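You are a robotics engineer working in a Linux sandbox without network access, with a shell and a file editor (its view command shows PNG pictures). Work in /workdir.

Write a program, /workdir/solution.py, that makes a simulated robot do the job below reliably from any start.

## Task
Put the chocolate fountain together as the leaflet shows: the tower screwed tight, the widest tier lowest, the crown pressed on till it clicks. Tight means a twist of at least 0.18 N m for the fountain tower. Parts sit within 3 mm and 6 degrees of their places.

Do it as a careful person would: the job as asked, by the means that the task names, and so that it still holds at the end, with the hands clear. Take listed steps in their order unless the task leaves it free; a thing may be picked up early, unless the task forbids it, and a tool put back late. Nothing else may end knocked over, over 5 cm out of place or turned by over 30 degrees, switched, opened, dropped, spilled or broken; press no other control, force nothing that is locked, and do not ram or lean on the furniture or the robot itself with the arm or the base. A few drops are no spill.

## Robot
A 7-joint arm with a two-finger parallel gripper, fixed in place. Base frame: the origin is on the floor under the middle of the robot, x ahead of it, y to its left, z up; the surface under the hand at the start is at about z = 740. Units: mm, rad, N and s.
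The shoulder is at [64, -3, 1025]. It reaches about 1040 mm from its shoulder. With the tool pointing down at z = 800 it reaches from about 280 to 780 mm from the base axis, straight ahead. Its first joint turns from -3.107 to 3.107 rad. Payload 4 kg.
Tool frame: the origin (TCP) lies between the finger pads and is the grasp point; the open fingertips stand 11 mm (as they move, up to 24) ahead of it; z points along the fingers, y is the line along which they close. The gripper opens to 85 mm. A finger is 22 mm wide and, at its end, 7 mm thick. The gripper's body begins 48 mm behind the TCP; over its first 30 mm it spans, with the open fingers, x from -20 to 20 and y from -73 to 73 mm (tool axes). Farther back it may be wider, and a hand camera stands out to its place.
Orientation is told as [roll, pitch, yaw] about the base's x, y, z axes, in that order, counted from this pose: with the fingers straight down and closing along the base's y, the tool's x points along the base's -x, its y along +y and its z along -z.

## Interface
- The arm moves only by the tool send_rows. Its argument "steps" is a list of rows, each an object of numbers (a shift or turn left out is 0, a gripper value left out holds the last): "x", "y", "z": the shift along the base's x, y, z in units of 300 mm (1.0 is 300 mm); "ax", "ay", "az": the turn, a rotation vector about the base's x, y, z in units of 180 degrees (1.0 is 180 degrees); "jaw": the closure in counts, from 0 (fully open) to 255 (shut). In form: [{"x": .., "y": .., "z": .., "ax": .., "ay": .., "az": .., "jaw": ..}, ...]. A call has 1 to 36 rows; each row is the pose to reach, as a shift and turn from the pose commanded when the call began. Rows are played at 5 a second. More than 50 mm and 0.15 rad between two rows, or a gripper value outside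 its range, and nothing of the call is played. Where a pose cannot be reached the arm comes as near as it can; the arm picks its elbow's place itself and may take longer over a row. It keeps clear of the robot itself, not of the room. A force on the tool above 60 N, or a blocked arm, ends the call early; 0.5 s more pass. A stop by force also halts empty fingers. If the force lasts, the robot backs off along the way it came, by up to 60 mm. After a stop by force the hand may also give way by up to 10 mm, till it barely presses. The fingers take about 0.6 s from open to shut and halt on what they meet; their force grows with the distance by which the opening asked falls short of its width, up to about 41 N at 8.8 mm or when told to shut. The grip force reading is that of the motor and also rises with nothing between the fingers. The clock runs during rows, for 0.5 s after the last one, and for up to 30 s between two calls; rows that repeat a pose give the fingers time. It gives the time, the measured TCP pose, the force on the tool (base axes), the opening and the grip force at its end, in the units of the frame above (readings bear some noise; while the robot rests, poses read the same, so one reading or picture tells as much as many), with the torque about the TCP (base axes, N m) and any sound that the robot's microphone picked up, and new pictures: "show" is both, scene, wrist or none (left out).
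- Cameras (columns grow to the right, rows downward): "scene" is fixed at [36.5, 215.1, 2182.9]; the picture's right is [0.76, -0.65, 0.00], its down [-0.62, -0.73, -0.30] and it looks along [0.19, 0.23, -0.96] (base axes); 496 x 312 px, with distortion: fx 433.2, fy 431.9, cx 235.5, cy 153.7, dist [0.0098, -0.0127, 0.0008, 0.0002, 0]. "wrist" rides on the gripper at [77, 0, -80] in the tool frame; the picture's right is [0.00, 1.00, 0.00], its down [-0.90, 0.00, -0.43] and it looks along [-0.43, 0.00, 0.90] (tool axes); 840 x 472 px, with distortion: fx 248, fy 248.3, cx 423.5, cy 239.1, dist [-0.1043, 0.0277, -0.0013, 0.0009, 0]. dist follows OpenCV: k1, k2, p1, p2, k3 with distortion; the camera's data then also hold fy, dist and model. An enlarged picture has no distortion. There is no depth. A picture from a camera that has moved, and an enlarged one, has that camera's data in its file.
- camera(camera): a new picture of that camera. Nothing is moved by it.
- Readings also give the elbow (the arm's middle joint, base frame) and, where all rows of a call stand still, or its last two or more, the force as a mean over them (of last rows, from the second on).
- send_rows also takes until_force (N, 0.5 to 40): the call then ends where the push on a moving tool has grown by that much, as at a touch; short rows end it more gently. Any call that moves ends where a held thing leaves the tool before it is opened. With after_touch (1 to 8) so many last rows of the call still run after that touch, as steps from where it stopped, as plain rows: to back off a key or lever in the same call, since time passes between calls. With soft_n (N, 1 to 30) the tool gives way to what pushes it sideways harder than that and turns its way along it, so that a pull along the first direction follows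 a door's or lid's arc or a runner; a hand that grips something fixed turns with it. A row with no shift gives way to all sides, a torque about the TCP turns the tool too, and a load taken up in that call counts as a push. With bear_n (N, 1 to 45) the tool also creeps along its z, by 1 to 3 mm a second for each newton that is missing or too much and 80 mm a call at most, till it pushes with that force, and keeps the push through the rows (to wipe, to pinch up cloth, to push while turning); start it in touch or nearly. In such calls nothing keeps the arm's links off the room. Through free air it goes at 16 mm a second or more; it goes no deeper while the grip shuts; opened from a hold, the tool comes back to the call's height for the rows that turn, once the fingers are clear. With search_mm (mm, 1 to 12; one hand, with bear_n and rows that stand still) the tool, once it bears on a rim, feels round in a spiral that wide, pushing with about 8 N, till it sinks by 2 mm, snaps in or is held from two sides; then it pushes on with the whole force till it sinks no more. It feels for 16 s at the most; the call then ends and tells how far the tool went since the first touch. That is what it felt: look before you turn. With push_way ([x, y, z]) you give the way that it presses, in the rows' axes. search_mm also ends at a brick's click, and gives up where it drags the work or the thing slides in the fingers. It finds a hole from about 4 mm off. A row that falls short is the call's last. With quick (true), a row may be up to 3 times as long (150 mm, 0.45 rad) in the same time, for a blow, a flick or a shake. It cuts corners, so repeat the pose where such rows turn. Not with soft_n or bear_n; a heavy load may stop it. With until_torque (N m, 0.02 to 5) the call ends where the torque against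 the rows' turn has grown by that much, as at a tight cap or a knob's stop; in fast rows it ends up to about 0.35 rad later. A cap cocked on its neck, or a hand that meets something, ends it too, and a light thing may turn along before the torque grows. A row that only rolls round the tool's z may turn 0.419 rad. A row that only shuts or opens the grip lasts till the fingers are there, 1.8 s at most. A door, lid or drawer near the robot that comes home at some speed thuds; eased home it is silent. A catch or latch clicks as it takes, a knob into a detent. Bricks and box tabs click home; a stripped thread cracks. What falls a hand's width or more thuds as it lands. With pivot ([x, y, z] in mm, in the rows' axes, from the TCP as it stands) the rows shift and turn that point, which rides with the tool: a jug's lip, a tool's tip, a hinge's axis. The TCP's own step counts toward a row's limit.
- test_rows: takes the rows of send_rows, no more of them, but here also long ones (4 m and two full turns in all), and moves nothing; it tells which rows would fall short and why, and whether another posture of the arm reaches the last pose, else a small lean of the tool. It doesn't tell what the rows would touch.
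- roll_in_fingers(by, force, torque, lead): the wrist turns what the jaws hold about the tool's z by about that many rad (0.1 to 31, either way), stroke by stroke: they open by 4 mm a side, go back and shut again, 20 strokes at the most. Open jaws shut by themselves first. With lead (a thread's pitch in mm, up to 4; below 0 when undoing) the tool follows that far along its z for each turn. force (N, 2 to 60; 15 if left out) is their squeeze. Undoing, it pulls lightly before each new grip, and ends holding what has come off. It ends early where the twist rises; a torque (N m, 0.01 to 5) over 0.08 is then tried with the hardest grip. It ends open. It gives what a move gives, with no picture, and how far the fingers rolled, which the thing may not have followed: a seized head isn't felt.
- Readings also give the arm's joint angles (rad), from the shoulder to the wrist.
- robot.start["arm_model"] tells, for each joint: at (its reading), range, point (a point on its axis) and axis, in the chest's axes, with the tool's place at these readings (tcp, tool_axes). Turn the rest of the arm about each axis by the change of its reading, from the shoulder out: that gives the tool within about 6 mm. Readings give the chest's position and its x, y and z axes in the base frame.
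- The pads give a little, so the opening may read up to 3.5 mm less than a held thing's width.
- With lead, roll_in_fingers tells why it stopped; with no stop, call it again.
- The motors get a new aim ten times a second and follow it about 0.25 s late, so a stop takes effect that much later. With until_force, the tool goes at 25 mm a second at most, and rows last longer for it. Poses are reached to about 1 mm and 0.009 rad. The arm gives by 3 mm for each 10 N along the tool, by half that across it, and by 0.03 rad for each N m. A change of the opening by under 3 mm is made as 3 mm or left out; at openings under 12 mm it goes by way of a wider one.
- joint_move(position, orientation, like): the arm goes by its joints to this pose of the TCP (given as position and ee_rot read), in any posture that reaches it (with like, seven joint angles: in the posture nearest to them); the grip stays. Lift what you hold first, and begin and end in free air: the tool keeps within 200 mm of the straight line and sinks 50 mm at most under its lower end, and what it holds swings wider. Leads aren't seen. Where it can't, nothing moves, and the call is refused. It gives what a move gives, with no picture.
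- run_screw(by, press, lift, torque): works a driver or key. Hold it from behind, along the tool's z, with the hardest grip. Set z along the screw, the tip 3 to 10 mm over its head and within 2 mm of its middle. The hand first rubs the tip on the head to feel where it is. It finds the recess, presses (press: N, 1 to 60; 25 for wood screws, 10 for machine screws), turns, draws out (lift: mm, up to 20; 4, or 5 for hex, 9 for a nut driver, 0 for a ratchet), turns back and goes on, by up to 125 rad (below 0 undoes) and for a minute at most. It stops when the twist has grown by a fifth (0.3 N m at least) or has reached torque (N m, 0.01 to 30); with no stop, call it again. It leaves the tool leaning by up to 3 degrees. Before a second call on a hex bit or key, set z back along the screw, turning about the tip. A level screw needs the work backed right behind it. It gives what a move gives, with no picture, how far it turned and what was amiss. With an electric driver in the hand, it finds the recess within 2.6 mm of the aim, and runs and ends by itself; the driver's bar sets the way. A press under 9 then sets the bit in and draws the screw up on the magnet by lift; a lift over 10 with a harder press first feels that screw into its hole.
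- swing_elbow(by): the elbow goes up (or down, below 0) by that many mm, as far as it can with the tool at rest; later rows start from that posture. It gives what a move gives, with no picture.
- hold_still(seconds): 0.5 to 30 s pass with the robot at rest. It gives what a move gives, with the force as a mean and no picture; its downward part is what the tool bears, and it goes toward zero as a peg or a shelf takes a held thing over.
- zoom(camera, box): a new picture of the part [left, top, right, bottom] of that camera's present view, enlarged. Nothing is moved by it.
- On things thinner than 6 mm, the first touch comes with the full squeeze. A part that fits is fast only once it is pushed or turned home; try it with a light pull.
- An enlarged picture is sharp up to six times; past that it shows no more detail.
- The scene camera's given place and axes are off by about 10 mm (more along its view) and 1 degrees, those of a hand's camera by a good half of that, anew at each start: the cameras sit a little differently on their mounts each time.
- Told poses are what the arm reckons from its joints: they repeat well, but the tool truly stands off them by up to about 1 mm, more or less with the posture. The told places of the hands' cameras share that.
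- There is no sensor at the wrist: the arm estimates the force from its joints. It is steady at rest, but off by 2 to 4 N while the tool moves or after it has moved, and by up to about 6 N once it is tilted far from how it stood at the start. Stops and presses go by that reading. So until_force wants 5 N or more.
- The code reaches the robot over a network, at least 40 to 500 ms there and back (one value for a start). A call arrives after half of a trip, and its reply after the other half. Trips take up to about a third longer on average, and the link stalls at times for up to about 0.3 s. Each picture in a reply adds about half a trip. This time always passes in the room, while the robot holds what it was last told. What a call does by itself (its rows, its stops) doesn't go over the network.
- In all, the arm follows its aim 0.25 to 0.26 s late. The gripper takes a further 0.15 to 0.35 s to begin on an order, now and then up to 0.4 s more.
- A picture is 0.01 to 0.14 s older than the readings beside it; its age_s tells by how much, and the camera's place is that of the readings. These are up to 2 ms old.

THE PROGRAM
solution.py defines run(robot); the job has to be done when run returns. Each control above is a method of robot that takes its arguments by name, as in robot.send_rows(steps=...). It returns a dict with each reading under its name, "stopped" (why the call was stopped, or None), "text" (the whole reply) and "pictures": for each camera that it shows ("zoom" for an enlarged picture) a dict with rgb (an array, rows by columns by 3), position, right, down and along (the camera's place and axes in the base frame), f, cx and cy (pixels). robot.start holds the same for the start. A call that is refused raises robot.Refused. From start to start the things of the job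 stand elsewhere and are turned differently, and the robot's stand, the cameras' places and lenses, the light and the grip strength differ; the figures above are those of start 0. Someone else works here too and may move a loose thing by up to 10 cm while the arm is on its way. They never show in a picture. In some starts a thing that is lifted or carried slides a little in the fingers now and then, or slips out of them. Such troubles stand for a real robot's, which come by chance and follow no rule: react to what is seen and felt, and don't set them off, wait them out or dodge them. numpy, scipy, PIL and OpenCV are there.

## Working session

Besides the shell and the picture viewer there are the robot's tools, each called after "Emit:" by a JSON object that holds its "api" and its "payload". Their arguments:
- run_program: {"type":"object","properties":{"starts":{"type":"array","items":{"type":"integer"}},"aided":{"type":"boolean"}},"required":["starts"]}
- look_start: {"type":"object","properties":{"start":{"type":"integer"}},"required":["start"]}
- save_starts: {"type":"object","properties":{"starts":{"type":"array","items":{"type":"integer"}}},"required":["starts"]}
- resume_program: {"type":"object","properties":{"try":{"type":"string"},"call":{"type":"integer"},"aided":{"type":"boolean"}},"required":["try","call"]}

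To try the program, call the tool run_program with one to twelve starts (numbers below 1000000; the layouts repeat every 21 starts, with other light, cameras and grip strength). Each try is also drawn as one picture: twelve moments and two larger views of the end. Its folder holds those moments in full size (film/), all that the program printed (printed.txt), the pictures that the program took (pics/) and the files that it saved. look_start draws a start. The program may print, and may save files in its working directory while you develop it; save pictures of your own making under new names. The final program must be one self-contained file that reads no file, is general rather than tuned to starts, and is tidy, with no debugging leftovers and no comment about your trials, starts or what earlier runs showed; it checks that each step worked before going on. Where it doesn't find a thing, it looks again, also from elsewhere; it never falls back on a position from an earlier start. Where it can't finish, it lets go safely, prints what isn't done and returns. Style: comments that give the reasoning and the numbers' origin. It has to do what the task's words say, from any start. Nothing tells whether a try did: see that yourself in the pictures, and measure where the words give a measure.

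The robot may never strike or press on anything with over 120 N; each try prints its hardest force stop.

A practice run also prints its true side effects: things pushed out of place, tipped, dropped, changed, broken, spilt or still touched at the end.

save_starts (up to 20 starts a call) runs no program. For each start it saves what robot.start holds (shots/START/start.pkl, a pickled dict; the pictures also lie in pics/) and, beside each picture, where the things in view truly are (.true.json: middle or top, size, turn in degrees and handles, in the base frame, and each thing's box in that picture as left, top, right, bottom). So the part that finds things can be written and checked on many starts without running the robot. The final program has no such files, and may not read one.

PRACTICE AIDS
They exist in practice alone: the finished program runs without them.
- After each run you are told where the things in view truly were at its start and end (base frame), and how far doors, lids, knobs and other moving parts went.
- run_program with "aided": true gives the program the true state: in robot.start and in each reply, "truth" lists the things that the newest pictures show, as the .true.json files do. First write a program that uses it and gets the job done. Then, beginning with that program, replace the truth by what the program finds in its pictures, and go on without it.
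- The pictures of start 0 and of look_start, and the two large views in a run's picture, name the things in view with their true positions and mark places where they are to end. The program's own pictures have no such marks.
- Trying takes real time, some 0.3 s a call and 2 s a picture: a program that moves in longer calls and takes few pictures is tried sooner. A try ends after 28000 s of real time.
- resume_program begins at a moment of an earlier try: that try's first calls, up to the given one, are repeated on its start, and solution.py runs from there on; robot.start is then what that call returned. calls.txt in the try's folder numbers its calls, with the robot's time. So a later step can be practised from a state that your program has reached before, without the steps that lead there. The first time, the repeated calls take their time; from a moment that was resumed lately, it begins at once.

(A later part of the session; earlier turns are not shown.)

```bash
cd /workdir && cat src/70_job.py
```

```text
# --------------------------------------------------------------------------------- the job

# height: of the part's foot over the motor's; guide: what it is threaded onto or into;
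# tilts: the grips that leave room for the hand there (degrees between fingers and axis).
Step = namedtuple('Step', 'shape height guide tilts')
TOWER_FOOT, THREAD, PITCH = 94.5, 9.5, 3.0      # screwed home, the tower stands on the ring
ABOVE, BESIDE = (0, 15, -15, 30, -30, 45, 60), (60, 68, 76)
ANY_TILT = ABOVE + (-45, 75)
STEPS = [Step(BOWL, 85.0, MOTOR, None), Step(RING, 88.5, MOTOR, ABOVE),
         Step(TOWER, TOWER_FOOT + THREAD, MOTOR, (60, 75, 90, 45, 105, 0)), Step(AUGER, 108.0, TOWER, ABOVE)]
for k, tier in enumerate(TIERS):     # a collar and a sleeve take up 40 mm of the tower between them
    if k:
        STEPS.append(Step(SLEEVE, TOWER_FOOT + 18 + 40 * k, TOWER, BESIDE))
    STEPS.append(Step(tier, TOWER_FOOT + 58 + 40 * k - tier.height, TOWER, BESIDE + ((45, 30, 15, 0) if k == 3 else ())))
STEPS.append(Step(CROWN, TOWER_FOOT + 181, TOWER, ABOVE))

TOUCH = 7.0       # N; the force reading is off by up to 4 N while the arm moves
TIGHT = 0.3       # N m; well over the 0.18 asked for, and under the 0.45 at which the motor turns along
SEATED = 3.5      # mm; a part that has caught on something stands higher than this
SETBACKS = 7      # for one part, before the job is given up


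class Job:
    def __init__(self, robot):
        self.arm = Arm(robot)
        self.planner = Planner(self.arm)
        self.scout = Scout(self.planner)
        self.steps = list(STEPS)
        self.grip = None            # how the present part lies in the fingers
        self.way_out = None         # the free pose from which the hand went in among things
        self.misses = []            # parts at places where gripping them failed

    def seat(self, step):
        """Where the part is to sit, and from how far above that it is lowered."""
        motor = self.planner.built[0]
        seat = Body(step.shape, motor.at(step.height), UP)
        return seat, max(body.top[2] for body in self.planner.built) + 22 - seat.foot[2]

    def others(self, but=None):
        planner = self.planner
        return [body for body in planner.loose + planner.built + planner.bench.fixtures() if body is not but]

    # ---- picking up

    def free_spots(self, shape, but=None):
        """The few places on the board where the part would stand with the most room round it."""
        planner, board = self.planner, self.planner.bench.board
        places = board.point(*np.meshgrid(np.arange(-300, 301, 30), np.arange(-120, 121, 30))).reshape(-1, 3)
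        places = places[board.beyond(places).max(1) < -shape.radius - 10]
        room = np.min([np.linalg.norm((places - body.at(h))[:, :2], axis=1) - body.shape.radius
                       for body in self.others(but) for h in np.linspace(0, body.shape.height, 5)], 0)
        # The arm is freest some 600 mm from its shoulder.
        merit = np.minimum(room, shape.radius + 70) - 0.1 * np.abs(np.linalg.norm((places - self.arm.shoulder)[:, :2], axis=1) - 600)
        spots = []
        while len(spots) < 3 and room[merit.argmax()] > shape.radius + 10 and np.isfinite(merit.max()):
            spots.append((Body(shape, places[merit.argmax()], UP), 50.0))
            merit[np.linalg.norm(places - spots[-1][0].foot, axis=1) < 100] = -np.inf
        return spots

    def fetch(self, step):
        """Picks up the part (of the sleeves, the handiest).  Where no grip serves both its place and
        its seat, it is first stood on a free spot."""
        planner, shape = self.planner, step.shape
        bodies = [body for body in planner.loose if body.shape is shape]
        if not bodies:
            raise Trouble('the %s is not to be seen' % shape.name)
        for direct in (True, False):
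            grips = list(wall_grips() if shape is BOWL else round_grips(shape, step.tilts if direct else ANY_TILT))
            choices = []
            for body in bodies:
                cost, choice = planner.choose_grip(body, grips, [self.seat(step)] if direct else self.free_spots(shape, body))
                cost += 5 * sum(miss.shape is shape and np.linalg.norm(miss.middle - body.middle) < 15 for miss in self.misses)
                choices.append((cost, choice, body))
            cost, choice, body = min(choices, key=lambda c: c[0])
            if choice is not None:
                break
        else:
            raise Trouble('there is no room to grip the %s' % shape.name)
        log('grip', shape.name, direct, cost, 'tilt', np.degrees(np.arctan2(choice[0].held.axis[0], -choice[0].held.axis[2])), choice[0].held.foot, 'open', choice[1])  # DEV
        self.take(body, *choice[:3])
        # High enough to come out of the auger's cup, or off the stack if it had caught there.
        seat, rise = self.seat(step)
        lift = rise - (body.foot - seat.foot)[2] if np.hypot(*(body.foot - seat.foot)[:2]) < 15 else 0
        self.arm.line(self.arm.p + UP * max(lift, 60 if shape.height > 100 else 35), stride=12)
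        self.way_out = None
        self.check_held()
        if not direct:
            self.set_down()

    def take(self, body, grip, opening, plan):
        """Looks at the part twice on the way in, and shuts the fingers on it."""
        arm, planner = self.arm, self.planner
        arm.set_gap(opening)
        planner.go(plan)
        self.way_out = arm.p, arm.R
        self.misses.append(body)
        seen, views, others = body, [], self.others(body)
        for distance in (22, 0):
            views.append(arm.look(seen.skin(), 14))
            result = best_fit(seen, views, others, slack=(4, 4, 2), lean=0.05)
            log('  seen', show(result.body), 'moved', result.body.middle - seen.middle, result.match, result.marks)  # DEV
            dbg('take', views[-1:], [result.body], others)  # DEV
            seen = result.body
            if result.match < 0.4:
                raise Trouble('the %s is no longer where it was' % body.shape.name)
            R = turn_onto(body.axis, seen.axis) @ plan.R
            p = seen.foot - R @ grip.held.foot
            if arm.line(p + distance * way_in(R), R, stride=10 if distance else 3, until_force=TOUCH):
                log('  touch', arm.reply['stopped'], arm.p - p, arm.reply['wrist_force'])  # DEV
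                if distance or np.linalg.norm(arm.p - p) > 3:
                    raise Trouble('the fingers met something on their way to the %s' % body.shape.name)
        # The rubber ring has to stay round to pass the stud, so it is squeezed only lightly.
        arm.set_gap(grip.width - 2 if body.shape is RING else 0)
        log('  gap', arm.gap, arm.reply['grip_force'], arm.reply['wrist_force'])  # DEV
        self.grip = grip._replace(held=seen.seen_from(arm.p, arm.R))
        planner.loose = [other for other in planner.loose if other is not body]
        self.check_held()
        self.misses.pop()

    def holds(self):
        """The pads give, so the opening reads up to 3.5 mm short; but not under the ring's light squeeze."""
        if self.grip is None:
            return False
        least = self.grip.width - (1 if self.grip.held.shape is RING else 6)
        return max(least, 1.5) < self.arm.gap < self.grip.width + 4

    def check_held(self):
        if not self.holds():
            raise Trouble('the %s is not in the fingers' % self.grip.held.shape.name)

    def measure_held(self):
        """The part settles, and may slide or swivel between the pads, but it stays midway between
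        them.  Gives how far its foot has strayed since it was last measured."""
        arm, built = self.arm, self.planner.built
        self.check_held()
        view = arm.look(self.grip.held.moved(arm.p, arm.R).skin(), 12)
        body = self.grip.held.moved(arm.p, arm.R)
        seen = best_fit(body, [view], built, slack=(3, 2, 3), lean=(0.03, 0.08, 0.03), axes=arm.R)
        if seen.match < 0.6:
            wider = best_fit(body, [view], built, slack=(9, 2, 9), lean=(0.05, 0.3, 0.05), axes=arm.R, tries=40)
            log('  wider', seen.match, wider.match)  # DEV
            seen = wider if wider.match > seen.match + 0.08 else seen
        held = seen.body.seen_from(arm.p, arm.R)
        log('  held', held.foot - self.grip.held.foot, np.degrees(np.cross(self.grip.held.axis, held.axis)), 'y', held.middle[1], held.axis[1], seen.match, seen.marks)  # DEV
        dbg('held', [view], [seen.body], self.planner.built)  # DEV
        if seen.match < 0.3:
            raise Trouble('the %s lies askew in the fingers' % body.shape.name)
        self.grip = self.grip._replace(held=held)
        return np.linalg.norm(seen.body.foot - body.foot)

    # ---- putting on

    def pose_for(self, seat):
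        """The pose nearest to the present one at which the held part would sit there."""
        R = turn_onto(self.arm.R @ self.grip.held.axis, seat.axis) @ self.arm.R
        return seat.foot - R @ self.grip.held.foot, R

    def carry_to(self, seats):
        """Takes the part to rise mm over the handiest of the seats (body, rise), and gives that one."""
        planner = self.planner
        self.measure_held()
        for _ in range(3):
            plans = [(planner.plan_place(*seat, self.grip.held, self.grip.width), seat) for seat in seats]
            if not plans:
                raise NoWay('there is no free place on the board')
            plan, seat = min(plans, key=lambda p: p[0].cost)
            planner.go(plan, self.grip.held)
            if self.measure_held() < 5:
                break
        return seat

    def lower(self, p, R, height):
        """Down to the pose and on till something is felt; slowly where the part meets its guide
        and its seat, as a stop takes a quarter of a second."""
        for above, stride in ((max(height - 38, 14), 2), (14, 5), (-6, 1.5)):
            if self.arm.p[2] - p[2] > above + 2 and self.arm.line(p + above * UP, R, stride=stride, until_force=TOUCH):
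                log('  down', self.arm.reply['stopped'][:30], self.arm.p - p, self.arm.reply['wrist_force'], self.arm.reply['torque'])  # DEV
                return
        log('  down NO TOUCH', self.arm.p - p, self.arm.reply['wrist_force'])  # DEV

    def let_go(self):
        """Opens and draws back.  The part counts as loose until it is seen to sit."""
        arm = self.arm
        self.planner.loose.append(self.grip.held.moved(arm.p, arm.R))
        arm.set_gap(min(self.grip.width + 14, 85))
        self.grip = None
        arm.line(arm.p - 45 * arm.R[:, 2], stride=12)
        self.way_out = None

    def set_down(self):
        """Stands the held part on a free spot of the board."""
        spot, rise = self.carry_to(self.free_spots(self.grip.held.shape))
        p, R = self.pose_for(spot)
        self.way_out = p + rise * UP, R
        self.lower(p, R, rise)
        self.let_go()

    def sight_guide(self, step):
        """Measures where the stud or the tower stands, and comes back."""
        arm, planner = self.arm, self.planner
        guide = next(body for body in planner.built if body.shape is step.guide)
        rest = [body for body in planner.built if body is not guide]
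        home = Plan(0, arm.p, arm.R, arm.q)
        views = self.scout.sight(guide, rest, self.grip.held)
        seen = best_fit(guide, views, rest, slack=(3, 3, 1.5), lean=0.005)
        log('  guide', seen.body.top - guide.top, seen.match, seen.marks)  # DEV
        dbg('guide', views, [seen.body], rest)  # DEV
        if seen.match < 0.35:
            raise Trouble('the motor is no longer where it was')
        planner.shift_stack(seen.body.top - guide.top)
        planner.go(home, self.grip.held)

    def put_on(self, step):
        """Threads the held part onto its guide.  It is let go only once it is felt to touch at its
        seat's height; if it catches higher up, it is lifted, measured anew and then felt in."""
        arm = self.arm
        self.carry_to([self.seat(step)])
        self.sight_guide(step)
        seat, rise = self.seat(step)
        arm.heard = ''
        for attempt in range(3):
            self.measure_held()
            p, R = self.pose_for(seat)
            self.way_out = p + rise * UP, R
            arm.line(p + (rise - 8) * UP, R, stride=4)
            truth(self, step.shape)  # DEV
            self.lower(p, R, rise)
            if attempt and arm.p[2] - p[2] > SEATED and self.holds():
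                arm.rows([(arm.p, arm.R)] * 5, bear_n=9, search_mm=4, push_way=[0, 0, -1])
                log('  search', arm.reply['stopped'], arm.p - p)  # DEV
                self.lower(np.r_[arm.p[:2], p[2]], arm.R, arm.p[2] - p[2])
            self.measure_held()
            off = self.grip.held.moved(arm.p, arm.R).foot - seat.foot
            log('  part off', off, 'tilt', np.degrees(angle(arm.R @ self.grip.held.axis, UP)))  # DEV
            if abs(off[2]) < SEATED and np.hypot(*off[:2]) < 5:
                if step.shape is CROWN:
                    self.press_home()
                return self.let_go()
            truth(self, step.shape)  # DEV
            arm.line(self.way_out[0] * UP + arm.p * (1 - UP), stride=5)
        raise Trouble('the %s does not go down to its seat' % step.shape.name)

    def press_home(self):
        """Each further mm adds 3 N.  The crown clicks under 10 N, and slides in the fingers from 25."""
        arm = self.arm
        for _ in range(7):
            if 'snap' in arm.heard or 'click' in arm.heard:
                return
            arm.rows([(arm.p - 1.2 * UP, arm.R)] * 3)
            log('  press', arm.reply['wrist_force'], arm.heard)  # DEV
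        raise Trouble('the crown does not click')

    def screw_home(self, tower):
        """The tower stands on its thread's start; it is taken anew from above and turned till it is tight."""
        arm, grip = self.arm, Grip(Body(TOWER, UP * (TOWER.height - 12), -UP), 33.6, 0)
        self.take(tower, grip, 60, self.planner.plan_pick(tower, grip, 60))
        tight = False
        for _ in range(5):
            arm.note(arm.robot.roll_in_fingers(by=10, force=25, torque=TIGHT, lead=PITCH))
            log('  rolled', arm.reply['fingers rolled'], arm.reply['stopped'], arm.p)  # DEV
            tight = 'torque' in (arm.reply['stopped'] or '')
            if tight:
                break
        self.let_go()
        if not tight:
            raise Trouble('the tower does not get tight')

    def find_on_stack(self, step, views):
        """The part, if it is on the stack's axis, at its seat or caught higher up."""
        planner, (seat, rise) = self.planner, self.seat(step)
        seen = best_fit(seat, views, planner.built, slack=(1.5, 1.5, 5), lean=0.03, tries=8)
        if seen.match < 0.55:
            seen = max([seen] + [fit(seat._replace(foot=seat.foot + h * UP), views, planner.built, (3, 3, 3), 0.08)
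                                 for h in np.arange(-THREAD, rise - 15, 4)], key=lambda f: f.match)
        log('  on stack', seen.body.foot - seat.foot, np.degrees(angle(seen.body.axis, UP)), seen.match, seen.marks)  # DEV
        dbg('check', views, [seen.body], planner.built)  # DEV
        truth(self, step.shape)  # DEV
        return seen.body if seen.match > 0.4 else None

    def confirm(self, step, views):
        """Tells whether the part is seen on the stack, and ticks it off if it sits as it should."""
        planner, seat = self.planner, self.seat(step)[0]
        planner.loose = [body for body in planner.loose if np.hypot(*(body.foot - seat.foot)[:2]) > 30]
        body = self.find_on_stack(step, views)
        if body is None:
            return False
        planner.loose.append(body)
        if step.shape is TOWER and body.foot[2] < seat.foot[2] + SEATED:
            self.screw_home(body)
            seat = seat._replace(foot=seat.foot - THREAD * UP)
            views = self.scout.sight(seat, planner.built)
            body = self.find_on_stack(step._replace(height=TOWER_FOOT), views)
        if body is not None and abs(body.foot[2] - seat.foot[2]) < SEATED and (step.shape is not CROWN or 'snap' in self.arm.heard):
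            planner.loose.pop()
            planner.built.append(seat)
            self.steps.pop(0)
        return True

    # ---- the whole

    def advance(self):
        step = self.steps[0]
        if self.grip is None:
            self.fetch(step)
        if self.grip is not None:
            self.put_on(step)
            if not self.confirm(step, [self.arm.look(self.seat(step)[0].skin(), 14)]):
                raise Trouble('the %s did not stay on its seat' % step.shape.name)

    def back_off(self):
        """Out from among things by the way that the hand came, with the fingers open unless they hold."""
        arm = self.arm
        if self.grip is not None and not self.holds():
            arm.set_gap(min(max(self.grip.width, arm.gap) + 14, 85))
            self.grip = None
        pose, self.way_out = self.way_out, None
        if pose is not None:
            arm.line(*pose, stride=6, until_force=20)

    def take_stock(self, setbacks):
        """After a setback nothing is taken for granted: the stack and the parts are found anew."""
        planner, scout, step = self.planner, self.scout, self.steps[0]
        if not planner.built:
            scout.get_bearings()
        if self.grip is not None:
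            scout.find_stack(scout.sweep(SURVEY_ROUNDS[0], self.grip.held))
            if setbacks > 1:
                self.set_down()
            return
        self.arm.set_gap(85)
        if planner.surveyed:
            scout.find_stack(scout.sweep(SURVEY_ROUNDS[0][::3]))
            self.confirm(step, scout.sight(self.seat(step)[0], planner.built))
        if self.steps:
            caught = [body for body in planner.loose if body.lowest() > BOARD_Z + 60]
            wanted = [step.shape for step in self.steps]
            scout.survey(wanted[len(caught):])
            planner.loose += caught

    def run(self, sure=False):
        setbacks, left = 0, len(self.steps)
        while self.steps and setbacks < SETBACKS:
            try:
                checkpoint(self, self.steps[0].shape.name, sure)  # DEV
                if not sure:
                    self.back_off()
                    self.take_stock(setbacks)
                    sure = True
                else:
                    self.advance()
            except (Trouble, self.arm.robot.Refused) as trouble:
                print('Setback: %s.' % trouble)
                truth(self, None)  # DEV
                setbacks, sure = setbacks + 1, False
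            if len(self.steps) < left:
                setbacks, left = 0, len(self.steps)
        self.finish()

    def finish(self):
        """Leaves nothing in the fingers and the hand clear, and tells what is not done."""
        try:
            self.back_off()
            if self.grip is not None:
                self.set_down()
            if self.planner.surveyed:
                self.scout.sweep(SURVEY_ROUNDS[0][:1])
        except (Trouble, self.arm.robot.Refused) as trouble:
            print('Could not draw back: %s.' % trouble)
        checkpoint(self, 'end', True)  # DEV
        print('Not done: ' + ', '.join(step.shape.name for step in self.steps) if self.steps else 'The fountain is together.')


def run(robot):
    Job(robot).run()
```

```bash
cd /workdir && cat my/devtail.py my/build.py my/bench.py my/dev.py my/st.py my/ed.py my/res.py my/t13.py my/mont.py; ls runs; ls runs/025* | head -30; du -sh runs; df -h . | tail -1
```

```text
# ---- development helpers
np.set_printoptions(precision=2,suppress=True,linewidth=170)
import time as _time
_T0=_time.time(); _N=[0]
import builtins as _b
_LOG=open('log.txt','a')
def print(*a,**k):
    _b.print(*a,file=_LOG,flush=True)
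    if str(a[0]).startswith(('Setback','Not done','The fountain','Could not')): _b.print(*a)
def log(*a): print(*[np.round(x,2) if isinstance(x,(float,np.floating,np.ndarray)) else x for x in a])
def show(b): return '%s foot %s tilt %.1f az %.0f'%(b.shape.name,b.foot.round(1),np.degrees(angle(b.axis,UP)),np.degrees(np.arctan2(b.axis[1],b.axis[0])))
def dbg(name,views,bodies,others=()):
    import pickle,os
    os.makedirs('dbg',exist_ok=True)
    _N[0]+=1
    for k,view in enumerate(views):
        im=view.rgb.copy()
        for b in bodies:
            _,uv,_,_=view.edges_of(b,[o for o in list(bodies)+list(others) if o is not b],96)
            for q in uv: cv2.circle(im,tuple(np.round(q*16).astype(int)),12,(0,255,0),-1,cv2.LINE_AA,4)
        cv2.imwrite('dbg/%03d_%s%d.jpg'%(_N[0],name,k),im[...,::-1])
    pk=lambda b:None if b is None else (b.shape.name,b.foot,b.axis)
    pickle.dump(dict(views=[dict(pic=dict(rgb=cv2.imencode('.png',v.rgb)[1],position=v.told_eye,right=v.told_axes[0],down=v.told_axes[1],along=v.told_axes[2],f=v.f,cx=v.centre[0],cy=v.centre[1]),tool=v.tool,gap=v.gap,mount=v.mount.copy(),held=pk(v.held)) for v in views],bodies=[pk(b) for b in bodies],others=[pk(b) for b in others]),open('dbg/%03d_%s.pkl'%(_N[0],name),'wb'))
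    print('    [dbg %03d %s]'%(_N[0],name))
def truth(job,shape):
    if 'truth' not in job.arm.robot.start: return
    T=job.arm.robot.camera(camera='wrist').get('truth',[])
    for t in T:
        if shape is None or shape.name in t['name'] and (shape.name!='wide tier' or t['name']=='wide tier') or 'motor' in t['name']: print('  TRUTH',t['name'],t['centre'],t['foot_top_z'],'tilt',t['tilt'],'yaw',t['yaw'])
def sound(arm): return [l for l in arm.reply['text'].splitlines() if any(w in l for w in ('sound','heard','click','thud'))]
import pickle as _pk
class Counter:
    def __init__(s,robot,n=0): s._r=robot; s.n=n; s.start=robot.start; s.Refused=robot.Refused
    def __getattr__(s,k):
        f=getattr(s._r,k)
        def g(**kw):
            s.n+=1; return f(**kw)
        return g
def _names():
    d={k:v for k,v in globals().items() if isinstance(v,(type,Shape)) and k not in('tier','Rotation')}
    d.update({'T%d'%i:t for i,t in enumerate(TIERS)}); return d
def checkpoint(job,name,sure=True):
    job._sure=sure
    ids={id(v):k for k,v in _names().items()}
    class P(_pk.Pickler):
        def persistent_id(s,o): return 'ROBOT' if isinstance(o,Counter) else ids.get(id(o))
    n=job.arm.robot.n
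    with open('state_%03d.pkl'%n,'wb') as f: P(f).dump(job)
    print('== checkpoint',n,name,'t=%.0f'%job.arm.reply.get('clock',0),'real %.0f'%(_time.time()-_T0))
def restore(robot,path):
    N=_names(); N['ROBOT']=Counter(robot,int(path[-7:-4]))
    class U(_pk.Unpickler):
        def persistent_load(s,k): return N[k]
    return U(open(path,'rb')).load()
_run=run
def run(robot): _run(Counter(robot))
import glob,sys
s=''.join(open(f).read() for f in sorted(glob.glob('/workdir/src/*.py')))
if 'final' in sys.argv: s=''.join(l for l in s.splitlines(True) if '# DEV' not in l)
else:
    s+=open('/workdir/my/devtail.py').read()
    for a in sys.argv[1:]: s+='\n'+open(a).read()
compile(s,'solution.py','exec'); open('/workdir/solution.py','w').write(s); print(len(s.splitlines()),'lines')
# the finder on all saved surveys of a run: bench.py RUN [starts]
exec(open('/workdir/my/st.py').read())
import re,json
ORDER=[BOWL,RING,CROWN]+TIERS+[AUGER,TOWER,SLEEVE]
def truths(d,s):
    T=[]
    for k in ('scene','wrist'): T+=[(t['name'],np.array(t['centre']),t['tilt']) for t in json.load(open(f'/workdir/shots/{s%21}/pics/000_{k}.true.json'))['things']]
    for l in lines(d):
        m=re.match(r'  TRUTH (.*?) \[(.*?)\] .* tilt (\d+)',l)
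        if m: T.append((m[1],np.array(eval(m[2])),int(m[3])))
    return [(SHAPES[n],c,t) for n,c,t in T if n in SHAPES]
def lines(d):
    f='/workdir/runs/%s/log.txt'%d
    return open(f if os.path.exists(f) else f[:-7]+'printed.txt').read().splitlines()
def cases(d):
    """(pkl, following state) of each survey round"""
    out=[];pend=[]
    for l in lines(d):
        m=re.search(r'dbg (\d+) survey',l)
        if m: pend.append(m[1])
        m=re.match(r'== checkpoint (\d+)',l)
        if m: out+=[(p,int(m[1])) for p in pend]; pend=[]
    return out
def setup(d,p,n,cache={}):
    V,B,_=load_dbg('/workdir/runs/%s/dbg/%s_survey.pkl'%(d,p)); job=state('%s/state_%03d.pkl'%(d,n)); pl=job.planner
    if d not in cache:
        board=find_board(V,pl.bench.table); cache[d]=pl.bench._replace(board=board)
    return V,cache[d],pl.built,[st.shape for st in job.steps]
def report(S,F,wanted,T):
    out=[]
    for sh in ORDER:
        c=[f for f in F if f.body.shape is sh]; nm=sh.name.replace(' tier','').split()[-1]
        out+=[nm+' MISSING']*(wanted.count(sh)-len(c))
        for f in c:
            e=min([np.linalg.norm(f.body.middle-c) for s,c,t in T if s is sh]+[999])
            out.append('%s %.2f'%(nm,S.merit(f))+(' E%.0f'%e if e>5 else '')+(' az%.0f'%np.degrees(np.arctan2(f.body.axis[1],f.body.axis[0])) if sh is TOWER else ''))
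    return ', '.join(out)
if __name__=='__main__' and len(sys.argv)>1 and sys.argv[0].endswith('bench.py'):
    for a in sys.argv[2:]:
        s=int(a.split(':')[0]); d='%s_start%d'%(sys.argv[1],s); T=truths(d,s); C=cases(d)
        setup(d,*C[0])
        for p,n in C:
            if ':' in a and p not in a.split(':')[1].split(',') or ':' not in a and p!=C[0][0]: continue
            V,bench,built,wanted=setup(d,p,n); t=time.time()
            S=Search(V,bench,built+bench.fixtures()[:2]); F=[]
            for sh in ORDER:
                if sh in wanted: F+=S.find(sh,LYING+[UP] if sh is TOWER else [UP],wanted.count(sh))
            print(s,p,len(V),'%.0fs'%(time.time()-t),report(S,F,wanted,T),flush=True)
            sheet([draw(v,S.known) for v in V],2 if len(V)<5 else 3,'my/b_%d_%s.png'%(s,p),1 if len(V)<5 else 0.66)
# development helpers: loads the sources and draws overlays
import glob,pickle,sys,os,time
for _f in sorted(glob.glob('/workdir/src/*.py')): exec(compile(open(_f).read(),_f,'exec'))
np.set_printoptions(precision=2,suppress=True,linewidth=170)
def draw(view,bodies,others=(),crop=None,col=(0,255,0),im=None):
    im=view.rgb.copy() if im is None else im
    for b in bodies:
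        _,uv,_,_=view.edges_of(b,[o for o in list(bodies)+list(others) if o is not b],96)
        for q in uv: cv2.circle(im,tuple(np.round(q*16).astype(int)),10,col,-1,cv2.LINE_AA,4)
    return im
def sheet(ims,cols,name='my/m.png',sc=1):
    ims=[cv2.resize(i,None,fx=sc,fy=sc,interpolation=cv2.INTER_AREA) if sc!=1 else i for i in ims]
    H=max(i.shape[0] for i in ims);W=max(i.shape[1] for i in ims)
    ims=[cv2.copyMakeBorder(i,0,H-i.shape[0],0,W-i.shape[1],0) for i in ims]
    while len(ims)%cols: ims.append(np.zeros_like(ims[0]))
    cv2.imwrite('/workdir/'+name,np.vstack([np.hstack(ims[i:i+cols]) for i in range(0,len(ims),cols)])[...,::-1])
def label(im,t): im=np.ascontiguousarray(im); cv2.putText(im,t,(4,18),0,.6,(255,255,0),2); return im
def show(b): return '%s foot %s tilt %.1f az %.0f'%(b.shape.name,b.foot.round(1),np.degrees(angle(b.axis,UP)),np.degrees(np.arctan2(b.axis[1],b.axis[0])))
def edge_stats(body,views,others=(),reach=2):
    out={}
    for v in views:
        P,uv,n,lab=v.edges_of(body,others,96)
        if len(uv)<3: continue
        off,st=v.find_steps(uv,n,max(3,int(reach*v.scale(body.middle))))
        d=P-body.foot; rad=unit(d-np.outer(d@body.axis,body.axis))
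        G=np.c_[((v.pixel(P+.1*rad)-uv)*n).sum(1),((v.pixel(P+.1*body.axis)-uv)*n).sum(1)]*10
        for l in set(lab): out.setdefault(l,[]).append(np.c_[G,off,st][lab==l])
    for l in sorted(out):
        A=np.vstack(out[l]); x=np.zeros(2)
        for _ in range(20):
            r=A[:,2]-A[:,:2]@x; w=np.minimum(A[:,3],.2)/(1+(r/1.0)**2); x=np.linalg.solve(A[:,:2].T@(A[:,:2]*w[:,None])+1e-2*np.eye(2),A[:,:2].T@(w*A[:,2]))
        print('   edge',l,body.shape.section[l%100],'-> ',body.shape.section[l%100]+x,'n',len(A),'inl %.2f'%np.mean((abs(r)<1.2)&(A[:,3]>.03)),'str %.2f'%np.median(A[:,3]))
SHAPES={'fountain motor':MOTOR,'fountain bowl':BOWL,'sealing ring':RING,'spiral auger':AUGER,'spacer sleeve':SLEEVE,'fountain tower':TOWER,'fountain crown':CROWN,**{t.name:t for t in TIERS}}
MOUNT0=np.array([8.1,4.45,-5.3,*np.radians([-.11,.28,.1])])
def view_of(z,gap=85,mount=MOUNT0):
    R=np.c_[z['right'],z['down'],z['along']]@CAMERA_AXES; R=Rotation.from_matrix(R).as_matrix()
    return View(z,(np.array(z['position'])-R@CAMERA_AT,R),gap,mount)
def log(*a): print(*[np.round(x,2) if isinstance(x,(float,np.floating,np.ndarray)) else x for x in a])
BY={k.name:k for k in list(SHAPES.values())+list(FIXTURES)}
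def load_dbg(f):
    D=pickle.load(open(f,'rb')); B=lambda t:None if t is None else Body(BY[t[0]],t[1],t[2]); V=[]
    for v in D['views']:
        pic=dict(v['pic']); pic['rgb']=cv2.imdecode(pic['rgb'],1); V.append(View(pic,v['tool'],v['gap'],v['mount'])); V[-1].held=B(v['held'])
    return V,[B(t) for t in D['bodies']],[B(t) for t in D['others']]
def dbg(*a): pass
# offline: sources + restore of a saved state
exec(open('/workdir/my/dev.py').read())
import pickle as _pk
class Dummy:
    start={}; Refused=type('Refused',(Exception,),{}); n=0
def _names():
    d={k:v for k,v in globals().items() if isinstance(v,(type,Shape)) and k not in('tier','Rotation')}
    d.update({'T%d'%i:t for i,t in enumerate(TIERS)}); return d
def state(path):
    N=_names(); N['ROBOT']=Dummy()
    class U(_pk.Unpickler):
        def persistent_load(s,k): return N[k]
    return U(open('/workdir/runs/'+path,'rb')).load()
def truth(*a): pass
def checkpoint(*a): pass
def edit(p,*pairs):
    p='/workdir/src/'+p if '/' not in p else p
    s=open(p).read()
    for a,b in pairs:
        assert s.count(a)==1,(p,a,s.count(a))
        s=s.replace(a,b)
    open(p,'w').write(s)
def run(robot):
    job=restore(robot,open('/workdir/my/resume.txt').read().strip())
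    job.run(job._sure)
exec(open('/workdir/my/bench.py').read())
for s,p in ((4,'001'),(5,'001'),(1,'001'),(8,'001'),(2,'023')):
    d='025_start%d'%s; C=cases(d); setup(d,*C[0]); V,bench,built,wanted=setup(d,*[c for c in C if c[0]==p][0])
    S=Search(V,bench,built+bench.fixtures()[:2])
    for sh in ORDER[:-2]:
        if sh in wanted: S.find(sh,[UP],1)
    T=[c for sh,c,t in truths(d,s) if sh is TOWER][0]; print('start',s,T)
    for place,axis in S.seeds(TOWER,LYING+[UP],7):
        tries=[]
        for body in S.variants(TOWER,place,axis):
            slid=[slide(body,view,20,S.known) for view in V if len(view.edges_of(body,S.known)[0])>0.5*len(body.outline(view.eye)[0])]
            tries+=sorted(slid,key=lambda t:-t[0])[:1]
        tries.sort(key=lambda t:-t[0])
        fs=[fit(b,V,S.known,(10,10,3),0.1) for _,b in tries[:2]]
        print('  ',(place-T)[:2],np.degrees(np.arctan2(axis[1],axis[0])).round(),[('%.2f'%t[0],'%.2f'%f.match,(f.body.middle-T).round(),np.degrees(np.arctan2(f.body.axis[1],f.body.axis[0])).round().item(),S.is_free(f.body)) for t,f in zip(tries,fs)])
import sys,cv2,numpy as np,os
# usage: mont.py out cols scale rot files...
out,cols,sc,rot=sys.argv[1],int(sys.argv[2]),float(sys.argv[3]),int(sys.argv[4])
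ims=[]
for f in sys.argv[5:]:
    im=cv2.imread(f)
    if rot: im=im[::-1,::-1].copy()
    im=cv2.resize(im,None,fx=sc,fy=sc,interpolation=cv2.INTER_AREA)
    cv2.putText(im,os.path.basename(f)[:-4],(3,14),0,0.5,(0,255,255),1)
    ims.append(im)
H=max(i.shape[0] for i in ims);W=max(i.shape[1] for i in ims)
ims=[cv2.copyMakeBorder(i,0,H-i.shape[0],0,W-i.shape[1],0) for i in ims]
while len(ims)%cols: ims.append(np.zeros_like(ims[0]))
cv2.imwrite(out,np.vstack([np.hstack(ims[i:i+cols]) for i in range(0,len(ims),cols)]))
002_start1
003_start0
004_start0
005_start0
006_start1
006_start2
007_start0
008_start0
009_start0
010_start0
011_start0
012_start0
013_start1
013_start2
013_start4
014_start0
014_start10
014_start12
014_start14
014_start16
014_start18
014_start3
014_start5
014_start6
014_start7
014_start8
014_start9
015_start3
016_start0
016_start3
017_start3
018_start0
018_start3
019_start3
020_start3
021_start3
022_start0
022_start3
023_start0
024_start0
025_start1
025_start10
025_start2
025_start3
025_start4
025_start5
025_start6
025_start7
025_start8
025_start9
026_start0
027_start0
runs/025_start1:
calls.txt
dbg
film
film.png
pics
printed.txt
solution.py
state_000.pkl
state_037.pkl
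state_069.pkl
state_078.pkl
state_102.pkl
state_131.pkl
state_139.pkl
state_163.pkl
state_210.pkl
state_232.pkl
state_236.pkl
state_279.pkl
state_280.pkl
state_319.pkl
state_320.pkl
state_359.pkl
state_360.pkl
state_399.pkl
state_402.pkl

runs/025_start10:
calls.txt
3.6G	runs
/dev/vda        252G  5.1G   77G   7% /
```

```bash
cd /workdir && python3 my/build.py && time python3 my/bench.py 025 1 2 3 4 5 6 7 8 9 10
```

```text
1707 lines
1 001 4 14s bowl 0.84, ring 0.77, crown 0.66, widest 0.77, wide 0.81, narrow 0.70, narrowest 0.69, auger 0.83, tower 0.50 E7 az117, sleeve 0.67, sleeve 0.65, sleeve 0.64
2 001 4 13s bowl 0.81, ring 0.80, crown 0.76, widest 0.83, wide 0.75, narrow 0.81, narrowest 0.87, auger 0.86, tower 0.80 az-176, sleeve 0.67, sleeve 0.66, sleeve 0.64
3 001 4 12s bowl 0.82, ring 0.75, crown 0.79, widest 0.74, wide 0.74, narrow 0.70, narrowest 0.54, auger 0.83, tower 0.77 az-157, sleeve 0.68, sleeve 0.68, sleeve 0.59
4 001 4 14s bowl 0.85, ring 0.84, crown 0.80, widest 0.84, wide 0.88, narrow 0.64, narrowest 0.85, auger 0.88, tower MISSING, sleeve 0.75, sleeve 0.69, sleeve 0.64
5 001 4 13s bowl 0.84, ring 0.74, crown 0.81, widest 0.75, wide 0.82, narrow 0.72, narrowest 0.69, auger 0.82, tower MISSING, sleeve 0.69, sleeve 0.59, sleeve 0.56
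6 001 4 13s bowl 0.85, ring 0.89, crown 0.83, widest 0.82, wide 0.82, narrow 0.81, narrowest 0.66, auger 0.85, tower 0.75 az-160, sleeve 0.70, sleeve 0.69, sleeve 0.69
7 001 4 14s bowl 0.83, ring 0.74, crown 0.62, widest 0.75, wide 0.73, narrow 0.77, narrowest 0.61, auger 0.75, tower 0.79 az88, sleeve 0.62, sleeve 0.61, sleeve 0.59 E6
8 001 4 13s bowl 0.88, ring 0.73, crown 0.80, widest 0.78, wide 0.76, narrow 0.80, narrowest 0.88, auger 0.86, tower 0.52 E42 az-138, sleeve 0.73, sleeve 0.67, sleeve 0.51
9 001 4 12s bowl 0.81, ring 0.84, crown 0.90, widest 0.89, wide 0.83, narrow 0.76, narrowest 0.86, auger 0.82, tower 0.75 az-142, sleeve 0.73, sleeve 0.66, sleeve 0.62
10 001 4 14s bowl 0.86, ring 0.79, crown 0.70, widest 0.81, wide 0.71, narrow 0.82, narrowest 0.61, auger 0.83, tower 0.82 az-18, sleeve 0.69, sleeve 0.68, sleeve 0.59
real	2m20.605s
user	2m19.543s
sys	0m0.731s
```

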